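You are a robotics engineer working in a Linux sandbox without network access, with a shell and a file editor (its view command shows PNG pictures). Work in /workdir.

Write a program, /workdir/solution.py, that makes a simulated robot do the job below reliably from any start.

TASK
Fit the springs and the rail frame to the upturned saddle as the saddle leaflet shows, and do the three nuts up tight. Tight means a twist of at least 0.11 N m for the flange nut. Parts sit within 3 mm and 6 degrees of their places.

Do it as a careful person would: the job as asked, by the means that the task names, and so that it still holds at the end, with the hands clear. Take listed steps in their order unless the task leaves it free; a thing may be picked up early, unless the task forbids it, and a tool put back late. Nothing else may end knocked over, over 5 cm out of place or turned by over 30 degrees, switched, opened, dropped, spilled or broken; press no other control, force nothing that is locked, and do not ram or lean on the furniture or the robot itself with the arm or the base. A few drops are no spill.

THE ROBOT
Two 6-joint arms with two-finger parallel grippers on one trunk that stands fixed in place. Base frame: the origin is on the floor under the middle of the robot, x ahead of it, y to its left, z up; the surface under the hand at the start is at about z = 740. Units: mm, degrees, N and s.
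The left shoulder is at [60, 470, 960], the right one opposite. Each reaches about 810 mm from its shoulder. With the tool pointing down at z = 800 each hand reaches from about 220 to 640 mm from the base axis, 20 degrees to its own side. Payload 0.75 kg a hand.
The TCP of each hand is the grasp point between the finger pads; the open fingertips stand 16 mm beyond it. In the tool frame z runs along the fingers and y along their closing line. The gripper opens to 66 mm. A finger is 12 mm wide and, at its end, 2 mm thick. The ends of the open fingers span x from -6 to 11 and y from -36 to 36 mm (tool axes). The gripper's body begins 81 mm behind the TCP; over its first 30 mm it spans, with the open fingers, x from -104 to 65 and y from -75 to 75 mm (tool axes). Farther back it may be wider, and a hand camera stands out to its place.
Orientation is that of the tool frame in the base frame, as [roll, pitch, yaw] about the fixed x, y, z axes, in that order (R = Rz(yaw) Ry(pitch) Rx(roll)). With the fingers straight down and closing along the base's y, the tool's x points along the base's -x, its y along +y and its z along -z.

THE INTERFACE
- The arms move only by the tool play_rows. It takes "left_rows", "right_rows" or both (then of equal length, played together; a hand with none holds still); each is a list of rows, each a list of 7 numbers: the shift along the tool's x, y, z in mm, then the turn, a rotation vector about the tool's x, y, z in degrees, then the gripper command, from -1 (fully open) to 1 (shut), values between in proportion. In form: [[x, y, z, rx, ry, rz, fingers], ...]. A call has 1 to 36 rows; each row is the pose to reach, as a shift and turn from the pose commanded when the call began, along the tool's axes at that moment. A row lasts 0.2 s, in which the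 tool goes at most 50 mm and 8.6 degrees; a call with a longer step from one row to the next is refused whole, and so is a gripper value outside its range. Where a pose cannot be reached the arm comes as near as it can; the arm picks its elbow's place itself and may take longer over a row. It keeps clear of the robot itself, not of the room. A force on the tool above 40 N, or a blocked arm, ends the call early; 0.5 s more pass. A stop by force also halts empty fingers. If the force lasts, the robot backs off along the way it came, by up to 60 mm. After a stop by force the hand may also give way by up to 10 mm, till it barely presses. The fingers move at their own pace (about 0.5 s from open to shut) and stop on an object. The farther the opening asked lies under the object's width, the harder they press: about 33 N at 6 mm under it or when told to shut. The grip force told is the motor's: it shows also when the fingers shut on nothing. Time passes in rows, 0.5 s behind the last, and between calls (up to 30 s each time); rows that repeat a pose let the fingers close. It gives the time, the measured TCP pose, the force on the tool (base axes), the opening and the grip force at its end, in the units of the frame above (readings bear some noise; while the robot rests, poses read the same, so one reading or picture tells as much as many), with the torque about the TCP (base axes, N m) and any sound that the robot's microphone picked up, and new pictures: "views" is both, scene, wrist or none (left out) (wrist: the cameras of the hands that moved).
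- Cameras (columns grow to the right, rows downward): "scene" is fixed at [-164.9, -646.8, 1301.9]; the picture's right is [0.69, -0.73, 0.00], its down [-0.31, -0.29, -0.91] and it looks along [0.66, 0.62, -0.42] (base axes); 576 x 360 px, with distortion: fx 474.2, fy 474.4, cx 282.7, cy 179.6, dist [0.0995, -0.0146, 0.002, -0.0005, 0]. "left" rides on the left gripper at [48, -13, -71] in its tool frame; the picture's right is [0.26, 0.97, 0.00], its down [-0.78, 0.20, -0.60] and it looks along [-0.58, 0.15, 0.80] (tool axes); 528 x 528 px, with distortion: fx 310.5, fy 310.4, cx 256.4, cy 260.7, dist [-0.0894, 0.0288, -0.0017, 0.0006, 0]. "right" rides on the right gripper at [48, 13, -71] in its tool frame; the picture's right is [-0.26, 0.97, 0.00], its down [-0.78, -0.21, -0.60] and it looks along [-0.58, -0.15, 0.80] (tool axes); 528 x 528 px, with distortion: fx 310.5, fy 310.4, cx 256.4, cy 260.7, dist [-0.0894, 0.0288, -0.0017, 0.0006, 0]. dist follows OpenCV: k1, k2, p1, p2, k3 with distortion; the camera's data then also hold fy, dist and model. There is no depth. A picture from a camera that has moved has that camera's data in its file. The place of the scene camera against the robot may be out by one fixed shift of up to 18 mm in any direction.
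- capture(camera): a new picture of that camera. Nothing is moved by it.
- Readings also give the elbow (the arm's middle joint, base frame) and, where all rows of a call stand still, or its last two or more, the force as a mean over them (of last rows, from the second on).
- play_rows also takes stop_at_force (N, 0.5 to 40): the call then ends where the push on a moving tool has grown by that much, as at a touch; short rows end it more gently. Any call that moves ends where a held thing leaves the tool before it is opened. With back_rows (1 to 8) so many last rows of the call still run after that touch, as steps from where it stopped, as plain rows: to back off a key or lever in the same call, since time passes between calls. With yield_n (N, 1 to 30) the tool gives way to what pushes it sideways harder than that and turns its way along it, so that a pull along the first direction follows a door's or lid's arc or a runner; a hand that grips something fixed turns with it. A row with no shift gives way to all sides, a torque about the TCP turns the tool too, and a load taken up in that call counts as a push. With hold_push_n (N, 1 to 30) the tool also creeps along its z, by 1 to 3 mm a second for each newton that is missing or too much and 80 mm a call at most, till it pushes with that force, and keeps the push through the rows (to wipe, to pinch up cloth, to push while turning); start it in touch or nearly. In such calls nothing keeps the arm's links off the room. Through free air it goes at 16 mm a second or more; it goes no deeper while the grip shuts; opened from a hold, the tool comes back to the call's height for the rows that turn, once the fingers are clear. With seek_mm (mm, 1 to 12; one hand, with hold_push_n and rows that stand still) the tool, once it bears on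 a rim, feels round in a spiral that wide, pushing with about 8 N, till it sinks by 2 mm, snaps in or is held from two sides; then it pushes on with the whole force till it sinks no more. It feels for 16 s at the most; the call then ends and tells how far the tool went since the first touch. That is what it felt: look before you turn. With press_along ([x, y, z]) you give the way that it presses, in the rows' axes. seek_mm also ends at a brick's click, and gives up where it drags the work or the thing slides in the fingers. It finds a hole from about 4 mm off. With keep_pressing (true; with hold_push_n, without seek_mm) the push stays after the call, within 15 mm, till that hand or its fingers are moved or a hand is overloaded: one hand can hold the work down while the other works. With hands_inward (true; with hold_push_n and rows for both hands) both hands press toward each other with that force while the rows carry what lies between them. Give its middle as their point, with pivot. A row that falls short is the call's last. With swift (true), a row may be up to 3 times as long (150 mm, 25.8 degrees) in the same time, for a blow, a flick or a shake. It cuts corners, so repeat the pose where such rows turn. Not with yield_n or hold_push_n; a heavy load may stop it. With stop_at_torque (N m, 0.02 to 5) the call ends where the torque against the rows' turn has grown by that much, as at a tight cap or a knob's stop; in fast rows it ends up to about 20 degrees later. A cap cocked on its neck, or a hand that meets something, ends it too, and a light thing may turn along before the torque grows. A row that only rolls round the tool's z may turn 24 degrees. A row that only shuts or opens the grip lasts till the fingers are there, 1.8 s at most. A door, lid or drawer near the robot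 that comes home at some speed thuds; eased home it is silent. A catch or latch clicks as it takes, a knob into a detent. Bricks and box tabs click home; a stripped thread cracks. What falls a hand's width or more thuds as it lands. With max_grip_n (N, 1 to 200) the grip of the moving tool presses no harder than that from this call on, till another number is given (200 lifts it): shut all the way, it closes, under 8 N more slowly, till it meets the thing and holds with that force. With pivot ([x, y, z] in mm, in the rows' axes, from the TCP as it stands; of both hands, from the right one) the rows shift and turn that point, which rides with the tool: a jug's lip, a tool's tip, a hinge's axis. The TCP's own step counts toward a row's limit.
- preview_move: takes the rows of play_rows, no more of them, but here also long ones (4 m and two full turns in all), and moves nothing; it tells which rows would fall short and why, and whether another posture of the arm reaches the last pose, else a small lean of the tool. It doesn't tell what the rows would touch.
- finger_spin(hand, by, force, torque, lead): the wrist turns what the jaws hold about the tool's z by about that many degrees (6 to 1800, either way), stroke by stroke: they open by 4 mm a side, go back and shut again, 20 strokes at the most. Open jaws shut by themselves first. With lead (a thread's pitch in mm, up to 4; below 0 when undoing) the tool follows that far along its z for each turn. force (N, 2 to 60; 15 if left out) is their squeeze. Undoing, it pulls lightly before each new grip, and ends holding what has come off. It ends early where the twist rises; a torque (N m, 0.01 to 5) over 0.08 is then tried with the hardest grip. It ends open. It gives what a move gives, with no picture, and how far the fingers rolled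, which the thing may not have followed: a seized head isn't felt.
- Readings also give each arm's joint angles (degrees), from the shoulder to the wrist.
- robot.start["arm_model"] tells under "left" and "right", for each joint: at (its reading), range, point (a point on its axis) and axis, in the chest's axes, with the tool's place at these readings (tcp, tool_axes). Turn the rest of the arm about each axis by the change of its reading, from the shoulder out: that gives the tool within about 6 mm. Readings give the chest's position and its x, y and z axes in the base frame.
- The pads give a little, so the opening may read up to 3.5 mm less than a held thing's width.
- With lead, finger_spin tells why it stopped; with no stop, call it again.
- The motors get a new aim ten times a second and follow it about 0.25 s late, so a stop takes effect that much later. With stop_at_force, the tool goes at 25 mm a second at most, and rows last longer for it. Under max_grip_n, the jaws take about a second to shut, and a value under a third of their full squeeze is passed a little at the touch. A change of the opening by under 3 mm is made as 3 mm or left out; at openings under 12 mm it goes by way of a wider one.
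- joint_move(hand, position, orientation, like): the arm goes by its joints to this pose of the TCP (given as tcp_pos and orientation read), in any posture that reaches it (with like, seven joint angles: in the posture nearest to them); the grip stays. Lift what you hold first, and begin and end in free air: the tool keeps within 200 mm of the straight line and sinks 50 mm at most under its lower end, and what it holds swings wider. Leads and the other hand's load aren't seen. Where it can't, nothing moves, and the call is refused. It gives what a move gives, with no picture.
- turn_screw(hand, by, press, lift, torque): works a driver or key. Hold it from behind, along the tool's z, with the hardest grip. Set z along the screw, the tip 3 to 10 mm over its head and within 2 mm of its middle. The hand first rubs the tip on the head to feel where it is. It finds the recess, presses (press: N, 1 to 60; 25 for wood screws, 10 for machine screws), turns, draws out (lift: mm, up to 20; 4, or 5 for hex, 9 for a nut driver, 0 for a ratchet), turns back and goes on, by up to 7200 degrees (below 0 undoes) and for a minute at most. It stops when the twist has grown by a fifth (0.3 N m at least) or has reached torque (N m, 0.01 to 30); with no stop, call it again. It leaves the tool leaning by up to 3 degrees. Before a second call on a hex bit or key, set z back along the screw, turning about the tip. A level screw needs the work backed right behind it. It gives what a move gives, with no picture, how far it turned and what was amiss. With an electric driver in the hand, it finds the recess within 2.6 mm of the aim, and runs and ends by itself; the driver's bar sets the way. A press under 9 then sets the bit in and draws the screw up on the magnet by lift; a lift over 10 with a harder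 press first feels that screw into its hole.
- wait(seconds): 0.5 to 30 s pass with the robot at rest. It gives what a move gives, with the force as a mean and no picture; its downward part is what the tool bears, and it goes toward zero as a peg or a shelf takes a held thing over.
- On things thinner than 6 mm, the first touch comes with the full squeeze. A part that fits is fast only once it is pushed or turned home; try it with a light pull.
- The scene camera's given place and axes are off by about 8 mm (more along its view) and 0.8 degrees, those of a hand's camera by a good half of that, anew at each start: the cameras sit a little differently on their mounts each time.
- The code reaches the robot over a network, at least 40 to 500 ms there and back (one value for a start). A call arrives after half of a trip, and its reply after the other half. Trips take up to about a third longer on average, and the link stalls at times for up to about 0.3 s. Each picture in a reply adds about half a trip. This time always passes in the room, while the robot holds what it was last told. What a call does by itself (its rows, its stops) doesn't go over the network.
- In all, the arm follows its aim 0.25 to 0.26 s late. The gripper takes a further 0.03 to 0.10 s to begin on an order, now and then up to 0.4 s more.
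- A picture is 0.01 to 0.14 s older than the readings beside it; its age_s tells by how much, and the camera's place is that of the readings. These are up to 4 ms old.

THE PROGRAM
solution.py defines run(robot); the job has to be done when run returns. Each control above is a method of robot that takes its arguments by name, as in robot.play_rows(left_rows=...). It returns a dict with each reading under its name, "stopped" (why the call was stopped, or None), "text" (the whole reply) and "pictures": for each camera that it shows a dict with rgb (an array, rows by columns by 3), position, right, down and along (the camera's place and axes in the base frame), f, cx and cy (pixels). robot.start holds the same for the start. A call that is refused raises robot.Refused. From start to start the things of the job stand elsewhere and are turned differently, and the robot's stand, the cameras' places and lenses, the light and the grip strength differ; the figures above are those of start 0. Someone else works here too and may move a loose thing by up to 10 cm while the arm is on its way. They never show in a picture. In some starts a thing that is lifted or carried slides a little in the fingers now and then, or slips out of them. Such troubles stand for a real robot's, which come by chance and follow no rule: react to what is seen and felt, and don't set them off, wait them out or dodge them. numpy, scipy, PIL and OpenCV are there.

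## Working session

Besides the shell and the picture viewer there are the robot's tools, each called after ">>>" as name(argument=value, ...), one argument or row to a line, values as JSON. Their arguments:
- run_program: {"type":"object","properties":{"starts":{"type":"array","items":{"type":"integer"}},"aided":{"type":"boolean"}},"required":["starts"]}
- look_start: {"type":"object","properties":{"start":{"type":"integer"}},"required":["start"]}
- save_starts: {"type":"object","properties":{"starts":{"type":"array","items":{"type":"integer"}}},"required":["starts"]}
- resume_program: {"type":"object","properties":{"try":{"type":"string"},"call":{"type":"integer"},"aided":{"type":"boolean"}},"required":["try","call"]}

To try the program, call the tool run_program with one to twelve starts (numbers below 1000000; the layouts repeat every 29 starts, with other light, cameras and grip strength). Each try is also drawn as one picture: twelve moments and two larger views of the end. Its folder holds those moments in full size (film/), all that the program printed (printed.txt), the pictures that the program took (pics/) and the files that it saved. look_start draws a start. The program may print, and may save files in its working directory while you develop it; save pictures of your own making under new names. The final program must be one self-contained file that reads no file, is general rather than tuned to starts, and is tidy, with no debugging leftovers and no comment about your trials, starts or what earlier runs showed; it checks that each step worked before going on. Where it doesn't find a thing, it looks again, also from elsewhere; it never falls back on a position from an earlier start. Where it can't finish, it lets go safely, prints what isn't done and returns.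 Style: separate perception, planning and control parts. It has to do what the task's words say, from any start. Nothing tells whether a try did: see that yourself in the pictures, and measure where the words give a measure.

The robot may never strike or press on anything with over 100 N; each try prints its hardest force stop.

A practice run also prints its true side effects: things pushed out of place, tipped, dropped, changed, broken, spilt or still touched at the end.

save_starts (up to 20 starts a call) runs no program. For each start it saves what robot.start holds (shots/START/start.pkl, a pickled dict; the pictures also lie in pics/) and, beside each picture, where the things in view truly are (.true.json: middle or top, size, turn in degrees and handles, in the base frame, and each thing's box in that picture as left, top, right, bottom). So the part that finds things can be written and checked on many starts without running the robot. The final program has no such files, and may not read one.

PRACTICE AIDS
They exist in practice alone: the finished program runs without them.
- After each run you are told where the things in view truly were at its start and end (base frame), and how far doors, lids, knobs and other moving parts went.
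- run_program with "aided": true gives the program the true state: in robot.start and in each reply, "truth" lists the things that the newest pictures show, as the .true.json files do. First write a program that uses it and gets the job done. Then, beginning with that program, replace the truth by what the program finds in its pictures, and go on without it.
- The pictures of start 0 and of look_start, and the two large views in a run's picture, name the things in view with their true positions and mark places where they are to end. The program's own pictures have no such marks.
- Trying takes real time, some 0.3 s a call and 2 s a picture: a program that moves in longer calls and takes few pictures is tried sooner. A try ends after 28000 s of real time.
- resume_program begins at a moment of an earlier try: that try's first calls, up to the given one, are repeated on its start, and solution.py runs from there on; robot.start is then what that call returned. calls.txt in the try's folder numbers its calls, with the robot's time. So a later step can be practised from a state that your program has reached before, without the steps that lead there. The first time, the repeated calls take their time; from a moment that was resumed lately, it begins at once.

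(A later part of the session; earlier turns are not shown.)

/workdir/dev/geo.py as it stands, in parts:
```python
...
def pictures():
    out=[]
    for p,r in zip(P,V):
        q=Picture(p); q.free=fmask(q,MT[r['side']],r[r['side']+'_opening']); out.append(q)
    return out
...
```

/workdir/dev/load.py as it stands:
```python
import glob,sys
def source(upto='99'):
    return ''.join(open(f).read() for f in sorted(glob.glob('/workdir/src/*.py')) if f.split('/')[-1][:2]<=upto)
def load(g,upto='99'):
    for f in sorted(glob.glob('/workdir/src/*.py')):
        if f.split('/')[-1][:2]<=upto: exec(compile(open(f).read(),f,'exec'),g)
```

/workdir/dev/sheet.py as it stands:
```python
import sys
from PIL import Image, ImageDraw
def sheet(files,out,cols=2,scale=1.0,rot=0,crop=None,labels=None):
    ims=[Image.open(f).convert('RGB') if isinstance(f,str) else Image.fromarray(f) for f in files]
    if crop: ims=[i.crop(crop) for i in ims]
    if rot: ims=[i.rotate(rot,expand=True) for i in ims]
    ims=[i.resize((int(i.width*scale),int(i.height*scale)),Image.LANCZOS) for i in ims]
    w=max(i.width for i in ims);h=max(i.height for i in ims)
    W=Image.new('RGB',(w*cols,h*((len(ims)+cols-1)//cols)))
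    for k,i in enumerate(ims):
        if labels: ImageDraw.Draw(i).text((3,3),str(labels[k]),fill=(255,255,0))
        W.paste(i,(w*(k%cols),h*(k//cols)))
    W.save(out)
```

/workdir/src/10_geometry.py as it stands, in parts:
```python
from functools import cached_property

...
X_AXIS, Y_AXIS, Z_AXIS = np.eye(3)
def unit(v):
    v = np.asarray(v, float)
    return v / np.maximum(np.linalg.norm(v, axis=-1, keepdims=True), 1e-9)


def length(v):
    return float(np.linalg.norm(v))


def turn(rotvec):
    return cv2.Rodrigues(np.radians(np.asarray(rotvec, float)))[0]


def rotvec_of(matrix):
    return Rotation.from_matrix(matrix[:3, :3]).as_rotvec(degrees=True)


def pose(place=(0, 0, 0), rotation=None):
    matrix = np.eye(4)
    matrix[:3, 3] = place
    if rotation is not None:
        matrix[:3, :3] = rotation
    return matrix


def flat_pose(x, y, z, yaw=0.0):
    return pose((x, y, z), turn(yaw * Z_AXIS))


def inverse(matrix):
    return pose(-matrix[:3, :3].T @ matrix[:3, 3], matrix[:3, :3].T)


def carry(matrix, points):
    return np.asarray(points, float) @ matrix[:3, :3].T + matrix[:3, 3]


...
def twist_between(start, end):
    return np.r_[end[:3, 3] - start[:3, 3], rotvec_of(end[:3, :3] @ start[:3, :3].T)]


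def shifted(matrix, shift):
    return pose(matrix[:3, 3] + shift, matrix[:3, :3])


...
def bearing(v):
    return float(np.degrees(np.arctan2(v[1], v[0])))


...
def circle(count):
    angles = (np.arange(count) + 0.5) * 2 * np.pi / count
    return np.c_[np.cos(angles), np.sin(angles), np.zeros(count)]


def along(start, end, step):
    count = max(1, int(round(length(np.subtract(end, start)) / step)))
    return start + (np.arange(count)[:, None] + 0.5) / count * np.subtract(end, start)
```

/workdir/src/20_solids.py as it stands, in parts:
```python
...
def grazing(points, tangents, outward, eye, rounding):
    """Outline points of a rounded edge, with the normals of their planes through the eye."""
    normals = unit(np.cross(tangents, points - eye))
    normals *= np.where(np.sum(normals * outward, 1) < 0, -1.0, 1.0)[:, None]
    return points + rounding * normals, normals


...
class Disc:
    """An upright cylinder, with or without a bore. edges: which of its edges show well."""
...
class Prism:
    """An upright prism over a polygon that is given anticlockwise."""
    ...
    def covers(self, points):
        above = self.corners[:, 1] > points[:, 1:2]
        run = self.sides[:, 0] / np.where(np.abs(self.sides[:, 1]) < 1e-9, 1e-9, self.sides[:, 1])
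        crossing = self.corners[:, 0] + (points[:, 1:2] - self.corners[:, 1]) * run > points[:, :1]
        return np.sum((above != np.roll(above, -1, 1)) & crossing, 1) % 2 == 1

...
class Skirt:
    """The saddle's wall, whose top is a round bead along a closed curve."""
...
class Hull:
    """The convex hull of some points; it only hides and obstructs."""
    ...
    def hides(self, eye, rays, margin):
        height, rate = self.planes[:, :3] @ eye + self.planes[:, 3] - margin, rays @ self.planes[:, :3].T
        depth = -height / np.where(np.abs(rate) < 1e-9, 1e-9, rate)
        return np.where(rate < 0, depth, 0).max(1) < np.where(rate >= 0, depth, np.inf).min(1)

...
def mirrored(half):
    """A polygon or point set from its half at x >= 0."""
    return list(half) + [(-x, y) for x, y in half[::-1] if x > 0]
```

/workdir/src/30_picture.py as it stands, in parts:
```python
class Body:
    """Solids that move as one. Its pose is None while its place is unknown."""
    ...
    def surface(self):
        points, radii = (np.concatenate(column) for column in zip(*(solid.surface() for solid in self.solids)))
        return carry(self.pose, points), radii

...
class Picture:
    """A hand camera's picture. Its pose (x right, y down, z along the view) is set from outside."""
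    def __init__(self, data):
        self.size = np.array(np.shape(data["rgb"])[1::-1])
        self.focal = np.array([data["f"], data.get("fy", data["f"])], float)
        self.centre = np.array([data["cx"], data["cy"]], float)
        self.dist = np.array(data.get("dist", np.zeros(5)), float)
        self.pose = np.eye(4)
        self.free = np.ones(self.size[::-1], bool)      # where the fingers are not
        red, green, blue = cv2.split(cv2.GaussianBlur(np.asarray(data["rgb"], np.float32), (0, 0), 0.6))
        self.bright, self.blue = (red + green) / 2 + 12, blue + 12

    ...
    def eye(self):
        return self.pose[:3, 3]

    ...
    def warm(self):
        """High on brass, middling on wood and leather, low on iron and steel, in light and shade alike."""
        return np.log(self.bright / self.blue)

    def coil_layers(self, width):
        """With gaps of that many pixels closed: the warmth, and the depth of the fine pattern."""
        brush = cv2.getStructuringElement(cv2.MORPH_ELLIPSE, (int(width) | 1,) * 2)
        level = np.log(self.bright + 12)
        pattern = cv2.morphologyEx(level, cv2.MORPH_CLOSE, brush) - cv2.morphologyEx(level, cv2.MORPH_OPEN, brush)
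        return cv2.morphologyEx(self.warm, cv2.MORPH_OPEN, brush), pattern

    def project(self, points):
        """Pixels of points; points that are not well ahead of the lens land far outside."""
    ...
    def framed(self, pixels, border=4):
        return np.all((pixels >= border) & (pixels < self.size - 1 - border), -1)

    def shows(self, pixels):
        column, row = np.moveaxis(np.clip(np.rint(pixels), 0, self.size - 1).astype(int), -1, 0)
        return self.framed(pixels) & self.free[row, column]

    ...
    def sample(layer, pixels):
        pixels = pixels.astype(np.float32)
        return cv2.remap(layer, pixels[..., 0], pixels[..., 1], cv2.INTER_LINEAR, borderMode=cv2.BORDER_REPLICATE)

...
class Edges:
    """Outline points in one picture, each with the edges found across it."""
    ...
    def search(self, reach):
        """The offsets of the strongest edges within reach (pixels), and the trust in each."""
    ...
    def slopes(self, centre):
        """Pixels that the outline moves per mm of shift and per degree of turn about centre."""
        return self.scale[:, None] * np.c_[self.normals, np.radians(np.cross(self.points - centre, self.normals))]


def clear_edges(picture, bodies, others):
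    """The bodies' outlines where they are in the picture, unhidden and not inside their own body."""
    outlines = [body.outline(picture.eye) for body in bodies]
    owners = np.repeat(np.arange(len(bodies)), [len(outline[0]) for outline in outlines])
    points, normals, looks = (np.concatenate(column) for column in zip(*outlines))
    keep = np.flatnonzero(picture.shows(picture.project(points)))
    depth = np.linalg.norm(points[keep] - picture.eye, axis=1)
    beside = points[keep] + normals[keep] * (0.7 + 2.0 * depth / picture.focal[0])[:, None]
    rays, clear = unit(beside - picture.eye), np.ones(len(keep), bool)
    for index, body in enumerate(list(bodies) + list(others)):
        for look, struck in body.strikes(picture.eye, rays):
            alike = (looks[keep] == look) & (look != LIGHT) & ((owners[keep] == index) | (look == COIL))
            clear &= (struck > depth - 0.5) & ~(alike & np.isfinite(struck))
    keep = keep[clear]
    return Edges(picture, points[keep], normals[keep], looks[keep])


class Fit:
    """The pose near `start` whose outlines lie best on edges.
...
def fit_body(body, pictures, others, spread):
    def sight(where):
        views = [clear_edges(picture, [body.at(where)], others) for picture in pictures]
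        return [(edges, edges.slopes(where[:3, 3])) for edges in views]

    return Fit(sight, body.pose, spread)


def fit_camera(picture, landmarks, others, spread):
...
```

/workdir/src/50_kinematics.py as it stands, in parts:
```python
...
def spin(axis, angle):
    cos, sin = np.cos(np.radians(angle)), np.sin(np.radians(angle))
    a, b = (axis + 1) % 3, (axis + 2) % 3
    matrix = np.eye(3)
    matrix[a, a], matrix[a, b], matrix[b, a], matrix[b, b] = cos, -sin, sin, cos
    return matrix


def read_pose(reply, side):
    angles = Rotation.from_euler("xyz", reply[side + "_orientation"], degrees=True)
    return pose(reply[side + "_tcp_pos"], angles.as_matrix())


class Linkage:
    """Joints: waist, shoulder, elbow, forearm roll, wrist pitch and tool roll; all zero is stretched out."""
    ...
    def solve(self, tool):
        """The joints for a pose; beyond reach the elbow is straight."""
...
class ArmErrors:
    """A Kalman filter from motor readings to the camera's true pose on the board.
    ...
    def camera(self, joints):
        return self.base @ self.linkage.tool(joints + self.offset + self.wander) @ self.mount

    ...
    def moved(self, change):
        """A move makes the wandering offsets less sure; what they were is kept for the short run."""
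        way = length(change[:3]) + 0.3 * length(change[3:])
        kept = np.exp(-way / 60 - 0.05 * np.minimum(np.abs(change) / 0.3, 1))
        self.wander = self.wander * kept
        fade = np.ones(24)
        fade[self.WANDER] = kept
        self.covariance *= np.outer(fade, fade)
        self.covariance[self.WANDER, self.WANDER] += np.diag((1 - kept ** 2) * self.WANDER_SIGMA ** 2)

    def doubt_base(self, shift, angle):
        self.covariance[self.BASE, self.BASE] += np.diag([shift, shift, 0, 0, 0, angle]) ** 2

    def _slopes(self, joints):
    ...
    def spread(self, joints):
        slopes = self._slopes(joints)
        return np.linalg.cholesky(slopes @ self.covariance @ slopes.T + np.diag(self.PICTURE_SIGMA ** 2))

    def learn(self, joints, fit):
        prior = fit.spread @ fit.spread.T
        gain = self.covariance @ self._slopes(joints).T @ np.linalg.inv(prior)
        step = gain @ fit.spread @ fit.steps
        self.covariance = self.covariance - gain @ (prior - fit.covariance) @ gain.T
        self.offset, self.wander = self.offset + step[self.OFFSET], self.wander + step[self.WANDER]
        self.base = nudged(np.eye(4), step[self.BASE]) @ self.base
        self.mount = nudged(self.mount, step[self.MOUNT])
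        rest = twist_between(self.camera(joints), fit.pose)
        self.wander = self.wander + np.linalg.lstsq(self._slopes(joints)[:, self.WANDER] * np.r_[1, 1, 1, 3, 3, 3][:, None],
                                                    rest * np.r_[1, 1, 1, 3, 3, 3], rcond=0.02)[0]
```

```bash
cd /workdir; cat > src/40_kit.py <<'E'
# ======================================================================================
# The kit. Places are in the board's frame: its origin is the middle of its top, y runs
# from the saddle's nose to its rear
# ======================================================================================

TABLE_Z, BOARD_THICKNESS = 740.0, 9.0
BOARD_HALF = np.array([150.0, 370.0])
SADDLE_ON_BOARD = flat_pose(-25, 4, 0)
STUD_TIPS = np.array([(-60, 76, 112.2), (60, 76, 112.2), (0, -94.1, 82.0)])     # in the saddle's frame
PLATE_TOP = 23.2
PLATE = mirrored([(0, 67.9), (60.1, 49.9), (82, 55.8), (86.1, 82), (66, 104), (0, 113.9)])
RIM = [(0, -126.5), (11, -123.5), (18.2, -115), (21, -102), (22.4, -81), (25.2, -59), (31.2, -35.4), (43.1, -10),
       (57, 7.3), (78.4, 28.4), (92, 48), (97.2, 66.5), (94.1, 88), (80, 107.8), (59.6, 118.8), (34.3, 124.9),
       (0, 127.3)]
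FRAME_ON_POSTS = flat_pose(-40, -241, 35.5)
FRAME_EYES = np.array([(-60, 76, 0), (60, 76, 0), (0, -94.1, -26.6)])
TUBE = np.array([0, -7.1, 25.1])
NUT_FLATS = 13.0


def saddle_body():
    solids = [Skirt(RIM, 28.1, 2.5), Prism(PLATE, 21.2, PLATE_TOP, IRON),
              Prism(box(-15, 15, -114.1, -72.2), 21.5, 22.7, IRON), Disc(0, -94.1, 7, 23, 30, STEEL, edges=())]
    solids += [Disc(x, y, 2.65, 24.2, 24.7, BRASS) for x, y in mirrored([(0, 103.8), (28, 99.8), (10, -110.1)])]
    solids += [Disc(x, y, 4, 30, z - 18, STEEL, edges=()) for x, y, z in STUD_TIPS]
    solids += [Disc(x, y, 4, z - 18, z, STEEL, rounding=0.8, edges=("top", "flank")) for x, y, z in STUD_TIPS]
    return Body(solids, SADDLE_ON_BOARD)


def board_body():
    x, y = BOARD_HALF
    solids = [Prism(box(-x, x, -y, y), -BOARD_THICKNESS, 0, LIGHT, edges=("top",), step=5)]
    solids += [Disc(x - 25, y + 5, 7.3, 0, 24.5, LIGHT, rounding=1.0, edges=("top",))
               for x, y in mirrored([(108.5, 57), (61.8, 130), (38.6, -59.3), (0, -139.8)])]
    solids += [Disc(x, y, 8, 0, z, DARK, edges=("flank",)) for x, y, z in carry(FRAME_ON_POSTS, FRAME_EYES)]
    return Body(solids, np.eye(4))


def frame_solids():
    bends = np.array([(56.5, 63.6, 1.2), (46.4, 47.3, 2.8), (21.1, 23.7, 2.7), (21.1, -36.4, 2.2),
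                      (9.6, -67.4, -23.8), (3.5, -87.7, -22.6)])
    solids = [Rod(a * (side, 1, 1), b * (side, 1, 1), 3.0, IRON) for side in (-1, 1) for a, b in zip(bends, bends[1:])]
    solids += [Disc(x, y, radius, z, z + 3, IRON, bore=5.5, rounding=0.5, edges=("rim", "bore"))
               for (x, y, z), radius in zip(FRAME_EYES, (11.1, 11.1, 13.1))]
    solids += [Prism(box(x, x + 10.5, -18.7, 4.1), -2, 12.4, STEEL, rounding=1.0) for x in (-24.2, 13.7)]
    return solids + [Disc(0, TUBE[1], 14.4, -4, TUBE[2], STEEL, bore=11.3, rounding=0.4, edges=("top",))]


def hexagon(flats):
    return circle(6)[:, :2] * flats / np.sqrt(3)


def ring_probes(radius, heights, count=10):
    return np.concatenate([circle(count) * radius + z * Z_AXIS for z in heights])


class Kind:
    """A sort of part. Its own frame has z up, as it is fitted.

    period: the yaw after which it looks the same (0: round); evidence: the picture layer that shows it;
    inside and outside: points where that layer should and should not show something.
    """

    def __init__(self, name, solids, period, evidence, inside, outside):
        self.name, self.solids, self.period = name, solids, period
        self.evidence, self.inside, self.outside = evidence, np.array(inside, float), np.array(outside, float)
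        points, radii = Body(solids, np.eye(4)).surface()
        self.height = float(np.max(points[:, 2] + radii))
        self.radius = float(np.max(np.linalg.norm(points[:, :2], axis=1) + radii))


def cup_kind(name, flange_z, spigot_z):
    solids = [Disc(0, 0, 21, flange_z, flange_z + 3.4, IRON, bore=4.5, rounding=0.5),
              Disc(0, 0, 14, spigot_z, spigot_z + 5.6, IRON, bore=4.5, rounding=1.0)]
    return Kind(name, solids, 0, "plain grey", np.r_[ring_probes(17, [4]), ring_probes(10, [6], 5)], ring_probes(27, [4]))


def spring_kind(name, radius, height):
    levels = np.linspace(4, height - 2, 4)
    return Kind(name, [Disc(0, 0, radius, 0, height, COIL, bore=radius - 4.5, rounding=2.0, edges=("rim", "flank"))],
                0, "coil", ring_probes(radius - 3, levels, 8), ring_probes(radius + 7, levels, 8))


def brace_kind():
    solids = [Disc(x, 0, 10.8, 0, 4, STEEL, bore=5.0, rounding=0.4, edges=("top",)) for x in (-60, 60)]
    solids.append(Prism(box(-53, 53, -8, 8), 0, 4, STEEL, rounding=0.4, edges=("top",)))
    line = np.linspace(-50, 50, 9)
    return Kind("cross brace", solids, 180, "plain grey",
                [(x, y, 4) for x in line for y in (-4, 4)] + [(x, y, 4) for x in (-61, 61) for y in (-8, 8)],
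                [(x, y, 3) for x in line for y in (-14, 14)] + [(x, y, 3) for x in (-77, 77) for y in (-3, 0, 3)])


def frame_kind():
    solids = frame_solids()
    rails = np.concatenate([solid.line[2::5] for solid in solids if isinstance(solid, Rod)])
    eyes = np.concatenate([eye + circle(4) * 8.5 for eye in FRAME_EYES])
    beside = np.r_[rails + 10 * X_AXIS, rails - 10 * X_AXIS]
    beside = beside[np.linalg.norm(beside[:, None, :2] - np.r_[rails, [TUBE]][:, :2], axis=2).min(1) > 8]
    return Kind("rail frame", solids, 360, "grey", np.r_[rails, eyes, [(-19, -7, 12), (19, -7, 12)]], beside)


LOWER_CUP, UPPER_CUP = cup_kind("lower spring cup", 0, 3.4), cup_kind("upper spring cup", 5.6, 0)
LARGE_SPRING, NOSE_SPRING = spring_kind("large spring", 19.8, 60), spring_kind("nose spring", 11.8, 40)
FRAME, BRACE = frame_kind(), brace_kind()
NUT = Kind("flange nut", [Disc(0, 0, 9, 0, 2, BRASS, bore=4, step=1.0),
                          Prism(hexagon(NUT_FLATS), 2, 11, BRASS, rounding=0.3, step=1.0)],
           60, "brass", ring_probes(5, [3, 9], 6), ring_probes(15, [6]))


class Part(Body):
    def __init__(self, kind, where):
        super().__init__(kind.solids, where)
        self.kind = kind
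        self.pictures = []      # the latest ones that show it where it lies


# ======================================================================================
# The hand, in the tool's frame
# ======================================================================================

FULL_OPENING = 66.0
FINGERTIP = np.array([4.7, 0.0, 15.7])      # midway between the ends of the two fingers
MOUNTS = {"left": pose((48.2, -12.8, -71), turn((-31.16, -23.98, 72.43))),
          "right": pose((48.2, 12.8, -71), turn((-25.68, -33.36, 100.79)))}
FINGER_CORNERS = [np.array(corners, float) for corners in (      # y counts from the finger's tip outward
    [(10.2, 0.2, 15.7), (-0.8, 0.1, 15.6), (10, 3, 15.7), (-0.8, 3, 15.6),
     (-26, 7, -53), (22, 5.5, -42), (20.5, 26, -40), (-24, 28, -53)],
    [(x, y, z) for y in (5.5, 23.5)
     for x, z in ((22, -40), (27.5, -44), (29.5, -49), (28, -55), (21, -59), (21, -70), (-26, -70), (-26, -53))])]
FINGER_HULLS = [Hull(corners) for corners in FINGER_CORNERS]
FINGER_RIDGES = np.array([[(9.1, 0.23, 15.72), (0.3, 0.13, 15.6)], [(-1.2, 0.24, 14.4), (-19.8, 5.39, -37.2)],
                          [(9.6, 3.75, 12.6), (16.4, 17.67, -20.5)]])
HAND_CORNERS = [np.array([(x, y, z) for x in xs for y in ys for z in zs], float) for xs, ys, zs in (
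    ((-104, 65), (-75, 75), (-81, -140)), ((28, 72), (-35, 35), (-66, -100)))]
HAND_HULLS = [Hull(corners) for corners in HAND_CORNERS]


def finger_frames(opening):
    """Maps from the tool's frame to each finger's."""
    return [(np.array([1, side, 1]), np.array([0, opening / 2, 0])) for side in (1, -1)]


def free_of_fingers(picture, mount, opening):
    """Where the picture is not covered by the fingers."""
    columns, rows = picture.size // 4
    grid = np.stack(np.meshgrid(np.arange(columns), np.arange(rows)), -1).reshape(-1, 2) * 4 + 1.5
    rays = picture.rays(grid) @ picture.pose[:3, :3] @ mount[:3, :3].T
    hidden = np.zeros(len(rays), bool)
    for mirror, shift in finger_frames(opening):
        for hull in FINGER_HULLS:
            hidden |= hull.hides(mount[:3, 3] * mirror - shift, rays * mirror, 0.6)
    mask = cv2.resize(hidden.reshape(rows, columns).astype(np.uint8), tuple(picture.size), interpolation=cv2.INTER_NEAREST)
    return cv2.dilate(mask, np.ones((9, 9))) == 0


def fit_mount(side, views):
    """The camera's pose in the tool's frame, from pictures of the open fingers (with their openings)."""
    def sight(mount):
        pairs = []
        for picture, opening in views:
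            picture = copy.copy(picture)
            picture.pose, outlines = mount, []
            for mirror, shift in finger_frames(opening):
                ridges = (FINGER_RIDGES + shift) * mirror
                for start, end in ridges:
                    line = along(start, end, 1.2)
                    outlines.append(grazing(line, unit(end - start), line - ridges.mean((0, 1)), picture.eye, 0))
            points, normals = (np.concatenate(column) for column in zip(*outlines))
            keep = picture.framed(picture.project(points))
            edges = Edges(picture, points[keep], normals[keep], np.full(keep.sum(), IRON))
            pairs.append((edges, -edges.slopes(picture.eye)))
        return pairs

    return Fit(sight, MOUNTS[side], np.diag([3, 3, 3, 0.3, 0.3, 0.3]))


E
sed -i 's/^from functools import cached_property/import copy\nfrom functools import cached_property/' src/10_geometry.py
python - <<'E'
s=open('/workdir/src/50_kinematics.py').read()
s=s.replace('''        kept = np.exp(-way / 60 - 0.05 * np.minimum(np.abs(change) / 0.3, 1))
''','''        kept = np.exp(-way / 60 - 0.02 - 0.04 * np.minimum(np.abs(change) / 0.3, 1))
''')
s=s.replace('''        rest = twist_between(self.camera(joints), fit.pose)
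        self.wander = self.wander + np.linalg.lstsq(self._slopes(joints)[:, self.WANDER] * np.r_[1, 1, 1, 3, 3, 3][:, None],
                                                    rest * np.r_[1, 1, 1, 3, 3, 3], rcond=0.02)[0]
''','''        rest = twist_between(self.camera(joints), fit.pose)
        self.base = shifted(self.base, rest[:3])
''')
open('/workdir/src/50_kinematics.py','w').write(s)
E
cat > src/60_scene.py <<'E'
# ======================================================================================
# Perception: finding the saddle and the parts, and keeping track of them
# ======================================================================================


def evidence_layer(picture, name):
    """From 0 to 1, how much each pixel looks like grey metal, a spring's coils or brass."""
    if name not in picture.evidence:
        if name == "brass":
            layer = (picture.warm - picture.wood - 0.08) / 0.2
        elif name == "grey":
            layer = (picture.wood - picture.warm - 0.06) / 0.14
        else:
            warmth, pattern = picture.coil_layers(7)
            busy = np.clip((cv2.blur(pattern, (5, 5)) - 0.08) / 0.12, 0, 1)
            grey = np.clip((picture.wood - warmth - 0.06) / 0.14, 0, 1)
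            layer = grey * (busy if name == "coil" else 1 - 0.6 * busy)
        picture.evidence[name] = np.clip(layer, 0, 1).astype(np.float32)
    return picture.evidence[name]


class Map:
    """What some pictures show over a rectangle of the board's plane, level by level."""

    CELL, LEVEL, MARGIN = 2.0, 3.0, 56

    def __init__(self, pictures, low, high):
        self.pictures, self.low, self.levels = pictures, np.asarray(low, float), {}
        self.shape = np.ceil(np.subtract(high, low) / self.CELL).astype(int)
        cells = np.stack(np.meshgrid(*(np.arange(-self.MARGIN, n + self.MARGIN) for n in self.shape), indexing="ij"), -1)
        self.grid = self.low + self.CELL * cells

    def level(self, name, z):
        key = name, round(z / self.LEVEL)
        if key not in self.levels:
            points = np.dstack([self.grid, np.full(self.grid.shape[:2], key[1] * self.LEVEL)])
            total, weight = np.zeros((2, *points.shape[:2]), np.float32)
            for picture in self.pictures:
                pixels = picture.project(points)
                nearness = picture.shows(pixels) * (200 / np.linalg.norm(points - picture.eye, axis=-1)) ** 2
                total += nearness * picture.sample(evidence_layer(picture, name), pixels)
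                weight += nearness
            self.levels[key] = total / np.maximum(weight, 1e-6), (weight > 0).astype(np.float32)
        return self.levels[key]

    def _mean(self, name, probes):
        total, seen = np.zeros((2, *self.shape), np.float32)
        for x, y, z in probes:
            i, j = np.clip(np.rint(np.array([x, y]) / self.CELL).astype(int) + self.MARGIN, 0, 2 * self.MARGIN)
            values, shown = self.level(name, z)
            total += values[i:i + self.shape[0], j:j + self.shape[1]]
            seen += shown[i:i + self.shape[0], j:j + self.shape[1]]
        return total / np.maximum(seen, 0.75 * len(probes))

    def peaks(self, name, inside, outside, attitudes, count, apart):
        """The best poses, with their scores, among the attitudes shifted anywhere in the rectangle."""
        scores = np.array([self._mean(name, carry(attitude, inside)) - self._mean(name, carry(attitude, outside))
                           for attitude in attitudes])
        which, best = scores.argmax(0), scores.max(0)
        places = self.grid[self.MARGIN:-self.MARGIN, self.MARGIN:-self.MARGIN]
        found = []
        for _ in range(count):
            cell = np.unravel_index(best.argmax(), best.shape)
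            found.append((float(best[cell]), shifted(attitudes[which[cell]], np.r_[places[cell], 0])))
            best[np.linalg.norm(places - places[cell], axis=-1) < apart] = -1
        return found


def saddle_guesses(picture):
    """Poses of the saddle that would explain a picture whose own pose is as the motors read it."""
    plate = Prism(PLATE, 0, 0, IRON)
    grid = np.array([(x, y, PLATE_TOP) for x in range(-72, 73, 12) for y in range(62, 110, 9)], float)
    core = np.all([plate.covers(grid + shift) for shift in circle(6) * 4], 0)
    nose = [(x, y, PLATE_TOP) for x in (-11, 11) for y in (-104, -92, -79)]
    leather = [(x, y, PLATE_TOP) for x, y in mirrored([(0, 57), (20, 51), (40, 45), (60, 40), (0, 30), (0, 0), (0, -30),
                                                       (0, -60), (30, 120), (60, 115), (85, 98), (96, 70), (25, -90)])]
    picture.wood = float(np.median(picture.warm[picture.free]))
    seen = Map([picture], picture.eye[:2] - (120, 380), picture.eye[:2] + (380, 380))
    attitudes = [flat_pose(0, 0, TABLE_Z + BOARD_THICKNESS, yaw) for yaw in np.arange(-30, 31, 3)]
    return seen.peaks("grey", np.r_[grid[core], nose], np.array(leather), attitudes, 3, 25)


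class Scene:
    """What is known of the board, the saddle and the parts."""

    LOW, HIGH = -BOARD_HALF - (75, 60), BOARD_HALF + (45, 60)
    BARE_WOOD = np.array([(x, y, 0) for x in range(-140, 141, 14) for y in range(-360, 361, 14)
                          if abs(y) > 140 or abs(x + 25) > 65 + 0.5 * max(y + 20, 0)], float)

    def __init__(self):
        self.board, self.saddle = board_body(), saddle_body()
        self.loose, self.fitted = [], []

    def bodies(self, but=None):
        return [body for body in [self.board, self.saddle] + self.loose + self.fitted if body is not but]

    def judge_wood(self, picture, otherwise):
        pixels = picture.project(self.BARE_WOOD)
        pixels = pixels[picture.shows(pixels)]
        picture.wood = float(np.median(picture.sample(picture.warm, pixels[None]))) if len(pixels) > 25 else otherwise

    def locate_camera(self, picture, spread, held=lambda camera: []):
        springs = [part for part in self.loose + self.fitted if part.kind.evidence == "coil"]
        marks = [body for body in self.bodies() if body not in springs]
        return fit_camera(picture, marks, lambda camera: springs + held(camera), spread)


E
python - <<'E'
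s=open('/workdir/src/30_picture.py').read()
s=s.replace('''        self.free = np.ones(self.size[::-1], bool)      # where the fingers are not
''','''        self.free = np.ones(self.size[::-1], bool)      # where the fingers are not
        self.wood, self.evidence = 0.4, {}              # the warmth of the board in it; layers made from that
''')
open('/workdir/src/30_picture.py','w').write(s)
E
cat > dev/draw.py <<'E'
import cv2, numpy as np
def overlay(g,rgb,q,bodies,others=(),s=1.5,text=''):
    im=cv2.resize(np.where(q.free[...,None],rgb,(rgb*0.8).astype(np.uint8)+np.uint8([0,0,40])),None,fx=s,fy=s,interpolation=cv2.INTER_CUBIC)
    if bodies:
        E=g['clear_edges'](q,bodies,others)
        off,tr=E.search(4); w=(tr/(1+(off/1.5)**2)**2).max(1) if len(off) else []
        for uv,ww in zip(E.pixels,w): cv2.circle(im,tuple(np.rint(((uv+.5)*s-.5)*8).astype(int)),8,(0,255,0) if ww>0.25 else (255,0,255),-1,cv2.LINE_AA,3)
    for k,t in enumerate(text.split('\n')): cv2.putText(im,t,(4,im.shape[0]-8-18*k),0,.55,(255,255,0),1,cv2.LINE_AA)
    return im
E
cat > tmp/t1.py <<'E'
import sys,time,pickle,json; sys.path.insert(0,'/workdir/dev')
import load; load.load(globals(),'60')
from draw import overlay
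from sheet import sheet
np.set_printoptions(precision=2,suppress=True,linewidth=200)
ims=[]
for k in range(int(sys.argv[1]),int(sys.argv[2])):
    st=pickle.load(open(f'shots/{k}/start.pkl','rb'))
    th=json.load(open(f'shots/{k}/pics/000_scene.true.json'))['things']; B=[t['centre'] for t in th if t['name']=='saddle board'][0]
    for s in ('left','right'):
        t0=time.time(); q=Picture(st['pictures'][s]); m=fit_mount(s,[(q,66.)]); t1=time.time()
        q.pose=read_pose(st,s)@m.pose; q.free=free_of_fingers(q,m.pose,66); cam=q.pose
        G=saddle_guesses(q); t2=time.time(); S=Scene(); K=Linkage(st,s); out=[]
        for sc,w in G[:1]:
            E=ArmErrors(K,m.pose,SADDLE_ON_BOARD@inverse(w)); j=K.solve(read_pose(st,s)); q.pose=E.camera(j)
            f=S.locate_camera(q,E.spread(j)); out.append(f)
        q.pose=out[0].pose
        print(k,s,'mount',twist_between(MOUNTS[s],m.pose)[:3],round(m.share,2),'guess',[round(g[0],2) for g in G],G[0][1][:2,3]-B[:2]-(-25,4),round(bearing(G[0][1][:3,0])),'fit',round(f.share,2),f.count,f.steps,'t %.1f %.1f %.1f'%(t1-t0,t2-t1,time.time()-t2))
        ims.append(overlay(globals(),st['pictures'][s]['rgb'],q,S.bodies(),s=1,text=f'{k}{s}'))
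sheet(ims[:16],'tmp/a.png',4,.9)
E
python tmp/t1.py 0 8
```

```text
0 left mount [-0.11  0.1  -0.53] 0.82 guess [0.59, 0.53, 0.52] [-14.77 -11.96] 6 fit 0.89 274 [-1.69 -0.88 -0.14  1.06 -0.43  1.28] t 0.0 0.2 0.0
0 right mount [ 5.84  1.89 -4.64] 0.9 guess [0.64, 0.6, 0.52] [-5.66 -4.17] 3 fit 0.74 500 [-0.15 -0.73 -0.    0.43 -0.15  0.6 ] t 0.0 0.1 0.0
1 left mount [ 3.44  3.23 -4.16] 0.95 guess [0.37, 0.36, 0.35] [-49.57 -11.07] 30 fit 0.19 293 [-0.39  0.48  0.52  0.32 -0.66 -0.37] t 0.0 0.1 0.0
1 right mount [ 1.48  1.02 -5.38] 0.9 guess [0.51, 0.49, 0.46] [ 201.17 -399.72] -27 fit 0.17 127 [-1.19 -0.39  0.39  0.29  0.16  1.5 ] t 0.0 0.1 0.0
2 left mount [-2.04 -0.23  2.95] 0.95 guess [0.24, 0.22, 0.2] [-27.07  10.32] -6 fit 0.9 244 [ 0.09  1.19  0.24 -1.14 -0.17 -0.63] t 0.0 0.1 0.0
2 right mount [-0.07  1.26 -2.43] 0.88 guess [0.5, 0.34, 0.32] [-19.04  -0.18] 0 fit 0.78 562 [-1.01  0.07 -0.31  0.11 -1.17 -0.64] t 0.0 0.1 0.0
3 left mount [ 2.07 -2.45 -3.84] 0.89 guess [0.78, 0.7, 0.67] [ -1.88 -23.23] 15 fit 0.87 299 [-2.84 -2.22 -0.53  2.38 -1.04  2.73] t 0.0 0.1 0.0
3 right mount [1.29 1.4  4.73] 0.93 guess [0.72, 0.58, 0.56] [-10.57   3.46] 3 fit 0.78 434 [-0.26 -0.21 -0.08  0.1  -0.3   0.18] t 0.0 0.1 0.0
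4 left mount [ 3.4  -4.47 -3.81] 0.7 guess [0.41, 0.4, 0.39] [13.92  3.09] 24 fit 0.14 396 [-0.03  0.78  1.1   0.04 -1.35  0.8 ] t 0.0 0.1 0.0
4 right mount [-2.74  0.03  3.66] 0.88 guess [0.44, 0.35, 0.33] [ 196.11 -408.02] 0 fit 0.18 263 [-0.44  1.56 -0.52 -0.35 -0.25  0.53] t 0.0 0.1 0.0
5 left mount [0.4  0.13 5.62] 0.86 guess [0.75, 0.54, 0.51] [-12.24  10.73] 3 fit 0.83 481 [-1.11  0.08 -0.01 -0.41 -0.92  1.01] t 0.0 0.1 0.0
5 right mount [ 0.35  3.75 -1.62] 0.93 guess [0.49, 0.47, 0.46] [ 171.52 -382.8 ] -30 fit 0.21 401 [-0.54  0.86 -0.91  0.38 -0.31  1.36] t 0.0 0.1 0.0
6 left mount [ 6.38  4.01 -2.05] 0.72 guess [0.34, 0.34, 0.26] [-24.6 126. ] 9 fit 0.1 282 [ 0.61  0.31 -0.13  0.36  0.24  0.7 ] t 0.0 0.1 0.0
6 right mount [-3.38  1.74 -0.22] 0.81 guess [0.68, 0.63, 0.62] [ 191.34 -367.3 ] -27 fit 0.23 137 [-1.01  0.96  0.33  0.53  0.63  0.86] t 0.0 0.1 0.0
7 left mount [ 5.83 -3.53 -8.96] 0.83 guess [0.48, 0.44, 0.39] [ 44.62 574.53] 27 fit 0.1 136 [-0.15 -0.38  0.2  -0.88 -0.77 -1.11] t 0.0 0.1 0.0
7 right mount [ 2.56  0.45 -7.37] 0.92 guess [0.44, 0.37, 0.3] [-299.16 -382.82] -30 fit 0.1 315 [-0.52 -0.54 -0.92 -0.29  0.66  2.14] t 0.0 0.1 0.0
```

```bash
cd /workdir; cat >> src/60_scene.py <<'E'
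E
python - <<'E'
s=open('/workdir/src/60_scene.py').read()
s=s.replace('''attitudes, 3, 25)''','''attitudes, 6, 14)''')
s=s.rstrip('\n')+'''

    def refit(self, part, pictures, shift=2.0, rise=1.0, tilt=1.0, yaw=4.0):
        """The part's pose from pictures, near where it is thought to be."""
        spread = np.diag([shift, shift, rise, tilt, tilt, yaw if part.kind.period else 0.0])
        if abs(part.pose[2, 2]) < 0.5:
            spread[5, 5] = yaw
        middle = carry(part.pose, (0, 0, part.kind.height / 2)) - part.pose[:3, 3]
        spread[:3] += np.radians(np.cross(middle, spread[3:].T)).T
        return fit_body(part, pictures, self.bodies(but=part), spread)

    def candidates(self, kind, pictures, low, high, count):
        """Parts of that kind which the pictures show in a rectangle, the surest first."""
        seen, found = Map(pictures, low, high), []
        for attitudes in resting_attitudes(kind):
            for score, where in seen.peaks(kind.evidence, kind.inside, kind.outside, attitudes, count, kind.radius / 2 + 8):
                if score < 0.25:
                    break
                part = Part(kind, where)
                part.pictures = best_views(part, pictures)
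                for doubt in ((4.0, 4.0, 5.0, 20.0 if kind is NUT else 5.0), (1.5, 2.0, 3.0, 3.0)):
                    fit = self.refit(part, part.pictures, *doubt) if part.pictures else None
                    part.pose = fit.pose if fit else part.pose
                if fit and fit.count >= 25:
                    found.append((fit.share + 0.5 * score, fit.share, score, part))
        return sorted(found, key=lambda entry: -entry[0])


def resting_attitudes(kind):
    """Groups of poses, over the origin, in which a part of that kind may lie."""
    if kind is FRAME:
        nose_down = pose((0, 0, 14), turn(9.5 * X_AXIS))
        return [[flat_pose(0, 0, 0, yaw) @ nose_down for yaw in range(0, 360, 3)], [pose((0, 0, FRAME_ON_POSTS[2, 3]))]]
    if kind.evidence == "coil":
        on_side = pose((-kind.height / 2, 0, kind.radius - 3), turn(90 * Y_AXIS))
        return [[pose((0, 0, z)) for z in (0, -BOARD_THICKNESS)], [flat_pose(0, 0, 0, yaw) @ on_side for yaw in range(0, 180, 15)]]
    yaws = range(0, 180, 4) if kind is BRACE else [0]
    return [[flat_pose(0, 0, z, yaw) for yaw in yaws for z in (0, 7)]]


def best_views(part, pictures, count=3):
    """The pictures that show the most of a part, and largest."""
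    points = carry(part.pose, part.kind.inside)
    shares = [np.mean(picture.shows(picture.project(points))) for picture in pictures]
    worth = [share ** 2 / length(picture.eye - points.mean(0)) for share, picture in zip(shares, pictures)]
    return [pictures[k] for k in np.argsort(worth)[::-1][:count] if shares[k] > 0.45]


'''
open('/workdir/src/60_scene.py','w').write(s)
E
cat > src/70_planning.py <<'E'
# ======================================================================================
# Planning: where the tool goes
# ======================================================================================

DOWN = np.diag([-1.0, 1.0, -1.0])
LEAST_ELBOW = 24.0


def tool_at(tip, yaw, pitch=0.0):
    """The tool with its fingertips at a point, pointing down and by `pitch` toward `yaw`."""
    rotation = spin(2, yaw) @ spin(1, -pitch) @ DOWN
    return pose(tip - rotation @ FINGERTIP, rotation)


def strain(arm, tool):
    """How awkward a pose is for an arm: 0 is easy, infinite out of reach."""
    joints = arm.joints_for(tool)
    room = np.minimum(joints - arm.linkage.low, arm.linkage.high - joints)
    if joints[2] < LEAST_ELBOW or joints[4] < 14 or room.min() < 4 or abs(joints[3]) > 110:
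        return np.inf
    return (max(45 - joints[2], 0) / 20) ** 2 + (max(35 - joints[4], 0) / 15) ** 2 + (max(30 - room[5], 0) / 25) ** 2


def outward(arm, point):
    return bearing(np.subtract(point, arm.shoulder))


def viewpoint(arm, point, distance, turn_by=0.0):
    """A pose from which the hand's camera sees the point well clear of the fingers."""
    def option(pitch):
        rotation = tool_at(np.zeros(3), outward(arm, point) + turn_by, pitch)[:3, :3]
        tool = pose(point - rotation @ (arm.mount[:3, 3] * (1, 0, 1) + distance * unit((-0.36, 0, 0.93))), rotation)
        return strain(arm, tool) + ((pitch + 5) / 20) ** 2, tool

    cost, tool = min((option(pitch) for pitch in range(-10, 46, 5)), key=lambda entry: entry[0])
    return tool if np.isfinite(cost) else None


def straight_path(arm, start, end):
    """Joint angles along a straight line of the fingertips. The wrist turns the way its joints allow."""
    first, last = arm.joints_for(start), arm.joints_for(end)
    tips = carry(start, FINGERTIP), carry(end, FINGERTIP)
    count = 2 + int(max(length(tips[1] - tips[0]) / 8, np.abs(last - first).max() / 2))
    twist = twist_between(start, end)
    path = []
    for share in np.linspace(0, 1, count):
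        blend = first + share * (last - first)
        near = length(twist[3:]) < 20 and abs(last[5] - first[5]) < 90
        rotation = turn(share * twist[3:]) @ start[:3, :3] if near else arm.tool_for(blend)[:3, :3]
        joints = arm.joints_for(pose(tips[0] + share * (tips[1] - tips[0]) - rotation @ FINGERTIP, rotation))
        usable = np.abs(joints - blend)[3:].max() < 45 and joints[2] > 12 and abs(joints[5]) < 174
        if not usable:
            return [first + share * (last - first) for share in np.linspace(0, 1, count)]
        path.append(joints)
    return path


def paced(linkage, path, step):
    """The path cut into rows of at most `step` mm, with a soft start and end."""
    tools = [linkage.tool(joints) for joints in path]
    twists = np.array([twist_between(a, b) for a, b in zip(tools, tools[1:])])
    costs = np.maximum(np.linalg.norm(twists[:, :3], axis=1) / step, np.linalg.norm(twists[:, 3:], axis=1) / 6.2)
    marks = np.r_[0, np.cumsum(costs + 1e-9)]
    speeds = next(speeds for speeds in (np.minimum(np.minimum(0.45 * np.arange(1, n + 1), 0.3 * np.arange(n, 0, -1)), 1)
                                        for n in itertools.count(1)) if speeds.sum() >= marks[-1])
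    stops = np.cumsum(speeds) / speeds.sum() * marks[-1]
    return np.array([np.interp(stops, marks, column) for column in np.transpose(path)]).T


E
sed -i 's/^import copy$/import copy\nimport itertools/' src/10_geometry.py
cat > src/80_arm.py <<'E'
# ======================================================================================
# Control: one arm
# ======================================================================================


class Setback(Exception):
    """A step did not go as planned."""


class Arm:
    """Moves an arm to true poses on the board, in spite of its friction and its false readings."""

    SAG = np.array([0.0, -0.45, 0.0, 0.0, -0.05, 0.0])          # aim minus angle, where a joint bears no friction
    FRICTION = np.array([0.14, 0.72, 0.45, 0.06, 0.24, 0.1])    # how far the aim must lead a moving joint

    def __init__(self, robot, side, scene):
        self.robot, self.side, self.scene = robot, side, scene
        self.linkage = Linkage(robot.start, side)
        self.mount, self.finger_views, self.wood = MOUNTS[side], [], 0.4
        self.errors = ArmErrors(self.linkage, self.mount, np.eye(4))
        self.joints = self.linkage.solve(read_pose(robot.start, side))
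        self.sag, self.grip, self.held, self.hold = self.SAG.copy(), -1.0, None, None
        self.aim = self.joints + self.sag
        self._read(robot.start)

    # ---- poses

    @property
    def tool(self):
        return self.tool_for(self.joints)

    @property
    def tip(self):
        return carry(self.tool, FINGERTIP)

    @property
    def shoulder(self):
        return carry(self.errors.base, self.linkage.shoulder)

    def tool_for(self, joints):
        return self.errors.camera(joints) @ inverse(self.mount)

    def joints_for(self, tool):
        return self.errors.joints_for(tool @ self.mount)

    # ---- calls

    def _read(self, reply):
        joints = self.linkage.solve(read_pose(reply, self.side))
        self.errors.moved(joints - self.joints)
        self.reply, self.joints = reply, joints
        self.opening = float(reply[self.side + "_opening"])

    def _play(self, aims, grips, **options):
        """Sends joint aims as rows. Tells whether all were played."""
        origin = inverse(self.linkage.tool(self.aim))
        steps = [origin @ self.linkage.tool(aim) for aim in aims]
        rows = [[*map(float, step[:3, 3]), *map(float, rotvec_of(step)), float(grip)]
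                for step, grip in zip(steps, np.broadcast_to(grips, len(aims)))]
        reply = self.robot.play_rows(**{self.side + "_rows": rows}, **options)
        self._read(reply)
        whole = not reply["stopped"] and "out of reach" not in reply["text"]
        self.aim = np.array(aims[-1]) if whole else self.joints.copy()
        return whole

    def jump(self, tool):
        """Goes by the joints through free air; after that the motors' aim is known exactly."""
        aim = self.joints_for(tool) + self.sag
        target = self.linkage.tool(aim)
        angles = Rotation.from_matrix(target[:3, :3]).as_euler("xyz", degrees=True)
        self._read(self.robot.joint_move(hand=self.side, position=target[:3, 3].tolist(), orientation=angles.tolist()))
        self.aim = aim

    def follow(self, path, step=30.0, look=False, learn=True, **options):
        """Follows joint angles, leading each joint by its friction, and then lets the friction go slack."""
        rows = paced(self.linkage, path, step)
        heading, mark, aims = np.zeros(6), self.joints, []
        for joints in rows:
            moving = np.abs(joints - mark) > 0.04
            heading, mark = np.where(moving, np.sign(joints - mark), heading), np.where(moving, joints, mark)
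            aims.append(joints + self.sag + heading * self.FRICTION)
        arrival = aims[-1]
        aims += [arrival, arrival, rows[-1] + self.sag]
        pieces = np.array_split(aims, 1 + (len(aims) - 1) // (27 if np.ptp(rows[:, 5]) > 120 else 36))
        for piece in pieces:
            views = {"views": "wrist"} if look and piece is pieces[-1] else {}
            if not self._play(piece, self.grip, **views, **options):
                return False
        if learn:
            lag = arrival - self.joints
            self.sag = np.where(heading != 0, lag - heading * self.FRICTION,
                                np.clip(self.sag, lag - self.FRICTION, lag + self.FRICTION))
        return True

    def go(self, *tools, **options):
        """Goes along straight lines through the poses."""
        stops = [self.tool, *tools]
        path = [joints for start, end in zip(stops, stops[1:]) for joints in straight_path(self, start, end)]
        if not self.follow(path, **options):
            raise Setback(f"the {self.side} arm was stopped on its way")
        return self.see() if options.get("look") else None

    def set_opening(self, opening, **options):
        self.grip = float(np.clip(1 - 2 * opening / FULL_OPENING, -1, 1))
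        self._play([self.aim], self.grip, **options)

    # ---- seeing

    def picture(self):
        """The picture of the last reply, at the pose that the readings suggest."""
        picture = Picture(self.reply["pictures"][self.side])
        if self.opening > 60 and self.held is None and len(self.finger_views) < 6:
            self.finger_views.append((picture, self.opening))
            self.mount = fit_mount(self.side, self.finger_views).pose
        picture.pose = self.errors.camera(self.joints)
        picture.free = free_of_fingers(picture, self.mount, self.opening)
        return picture

    def see(self):
        """The picture of the last reply, placed by what it shows of the board; None if that fails."""
        picture = self.picture()
        fit = self.scene.locate_camera(picture, self.errors.spread(self.joints), self._held_before)
        picture.placed = fit.share > 0.45 and fit.support > 25
        if picture.placed:
            self.errors.learn(self.joints, fit)
            picture.pose = fit.pose
        self.scene.judge_wood(picture, self.wood)
        self.wood = picture.wood
        return picture

    def _held_before(self, camera):
        return [self.held.at(camera @ inverse(self.mount) @ self.hold)] if self.held else []

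    def look(self):
        self._play([self.aim], self.grip, views="wrist")
        return self.see()

    def find_board(self):
        """Looks for the saddle in the last picture, with no knowledge of where the board is."""
        picture, best = self.picture(), None
        for _, saddle in saddle_guesses(picture):
            errors = ArmErrors(self.linkage, self.mount, self.scene.saddle.pose @ inverse(saddle))
            errors.doubt_base(10, 5)
            picture.pose = errors.camera(self.joints)
            fit = self.scene.locate_camera(picture, errors.spread(self.joints))
            if fit.share > 0.55 and fit.support > (best[0].support if best else 160):
                best = fit, errors
        if best:
            self.errors = best[1]
            self.errors.learn(self.joints, best[0])
        return best is not None


E
cat > dev/hooks.py <<'E'
# dev-only logging
import pickle, os, time, sys, cv2, numpy as np
from draw import overlay
np.set_printoptions(precision=2,suppress=True,linewidth=220)
LOG=[]; T0=time.time()
def f(v,n=1): return '['+' '.join(f'{x:.{n}f}' for x in np.ravel(v))+']'
def install(g,verbose=True):
    Arm=g['Arm']; os.makedirs('ov',exist_ok=True); st=dict(n=0)
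    rd=Arm._read
    def _read(s,r):
        rd(s,r); st['t']=r.get('time',0)
    Arm._read=_read
    pl=Arm._play
    def _play(s,aims,grips,**o):
        ok=pl(s,aims,grips,**o); r=s.reply; k=s.side
        LOG.append(dict(kind='play',side=k,aims=np.array(aims),joints=s.joints,F=r[k+'_force'],T=r[k+'_torque'],t=r['time'],ok=ok,opt=o,sag=s.sag.copy(),held=s.held is not None))
        if not ok or set(o)-{'views'}: print('   TEXT',o,r['stopped'],'|',r['text'].split('time:')[0][:400].replace('\n',' '))
        snd=[l for l in r['text'].split('\n') if 'sound' in l.lower() or 'heard' in l.lower()]
        if snd: print('   SOUND',snd)
        return ok
    Arm._play=_play
    fo=Arm.follow
    def follow(s,path,**o):
        ok=fo(s,path,**o); r=s.reply; k=s.side
        e=g['twist_between'](s.tool_for(path[-1]),s.tool)
        if verbose: print(f"  {k[0]} t={r['time']:.0f} tip {f(s.tip)} err {f(e)} q {f(s.joints,0)} sag {f(s.sag,2)} F {f(r[k+'_force'],0)} op {s.opening} gf {r[k+'_grasp_force']}")
        return ok
    Arm.follow=follow
    lc=g['Scene'].locate_camera
    def locate(s,*a,**k):
        st['fit']=lc(s,*a,**k); return st['fit']
    g['Scene'].locate_camera=locate
    se=Arm.see
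    def see(s):
        q=se(s); ft=st['fit']; q.rgb=s.reply['pictures'][s.side]['rgb']; q.n=st['n']; st['n']+=1; q.side=s.side
        d=g['twist_between'](ft.start@g['inverse'](s.mount),ft.pose@g['inverse'](s.mount))
        print(f"  see#{q.n} {s.side} share {ft.share:.2f} n {ft.count} d {f(d)} |u| {np.linalg.norm(ft.steps):.1f} sd {f(np.sqrt(np.diag(ft.covariance))[:3],2)} wood {q.wood:.2f}")
        held=s._held_before(q.pose)
        cv2.imwrite(f'ov/{q.n:03d}.jpg',overlay(g,q.rgb,q,s.scene.bodies()+held,text=f'#{q.n} t={st["t"]:.0f} {ft.share:.2f}')[...,::-1])
        d=dict(s.reply['pictures'][s.side]); d['rgb']=cv2.imencode('.png',d['rgb'])[1]
        LOG.append(dict(kind='see',n=q.n,side=s.side,data=d,pose=q.pose,mount=s.mount,opening=s.opening,joints=s.joints,wood=q.wood,placed=q.placed,
            hold=s.hold,held=s.held.kind.name if s.held else None,saddle=s.scene.saddle.pose,parts=[(p.kind.name,p.pose,p in s.scene.fitted) for p in s.scene.loose+s.scene.fitted],truth=s.reply.get('truth')))
        return q
    Arm.see=see
def dump():
    pickle.dump(LOG,open('log.pkl','wb')); print('real time %.0f'%(time.time()-T0))
E
cat > solution.py <<'E'
import sys; sys.path.insert(0,'/workdir/dev')
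import load; load.load(globals(),'80')
import hooks; from hooks import f
hooks.install(globals())
def run(robot):
    try: main(robot)
    finally: hooks.dump()
def main(robot):
    scene=Scene(); arms=[Arm(robot,s,scene) for s in ('left','right')]
    pics=[]
    for A,sg in zip(arms,(1,-1)): A.picture()
    arms[1].jump(tool_at(np.array([300,-380,990.]),0))
    for A,sg in zip(arms,(1,-1)):
        for k,(x,y) in enumerate([(450,40),(450,-80),(450,160)]):
            T=viewpoint(A,np.array([x,y,770.]),330) if sg>0 else viewpoint(A,np.array([*carry(inverse(arms[0].errors.base),(-25,20,0))[:2],770]),330,20*k)
            if k==0: A.jump(T); A._play([A.aim],A.grip,views='wrist')
            else: A.follow(straight_path(A,A.tool,T),look=True)
            if A.find_board(): break
        else: print('no board'); return
        print(A.side,'board at',f(inverse(A.errors.base)[:3,3]),'mount',f(twist_between(MOUNTS[A.side],A.mount)))
        pics.append(A.see())
        for x,y in [(-90,150),(70,130),(70,310),(-110,320)] if sg>0 else [(-90,-120),(80,-40),(70,-240),(-100,-300)]:
            T=viewpoint(A,np.array([x,y,10.]),300)
            if T is None: print('no view',x,y); continue
            pics.append(A.go(T,look=True))
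        print(A.side,'mount',f(twist_between(MOUNTS[A.side],A.mount)),'offset',f(A.errors.offset,2))
        A.go(tool_at(carry(A.errors.base,(300,380*sg,990.)),0))
E
```

```text
(no output)
```

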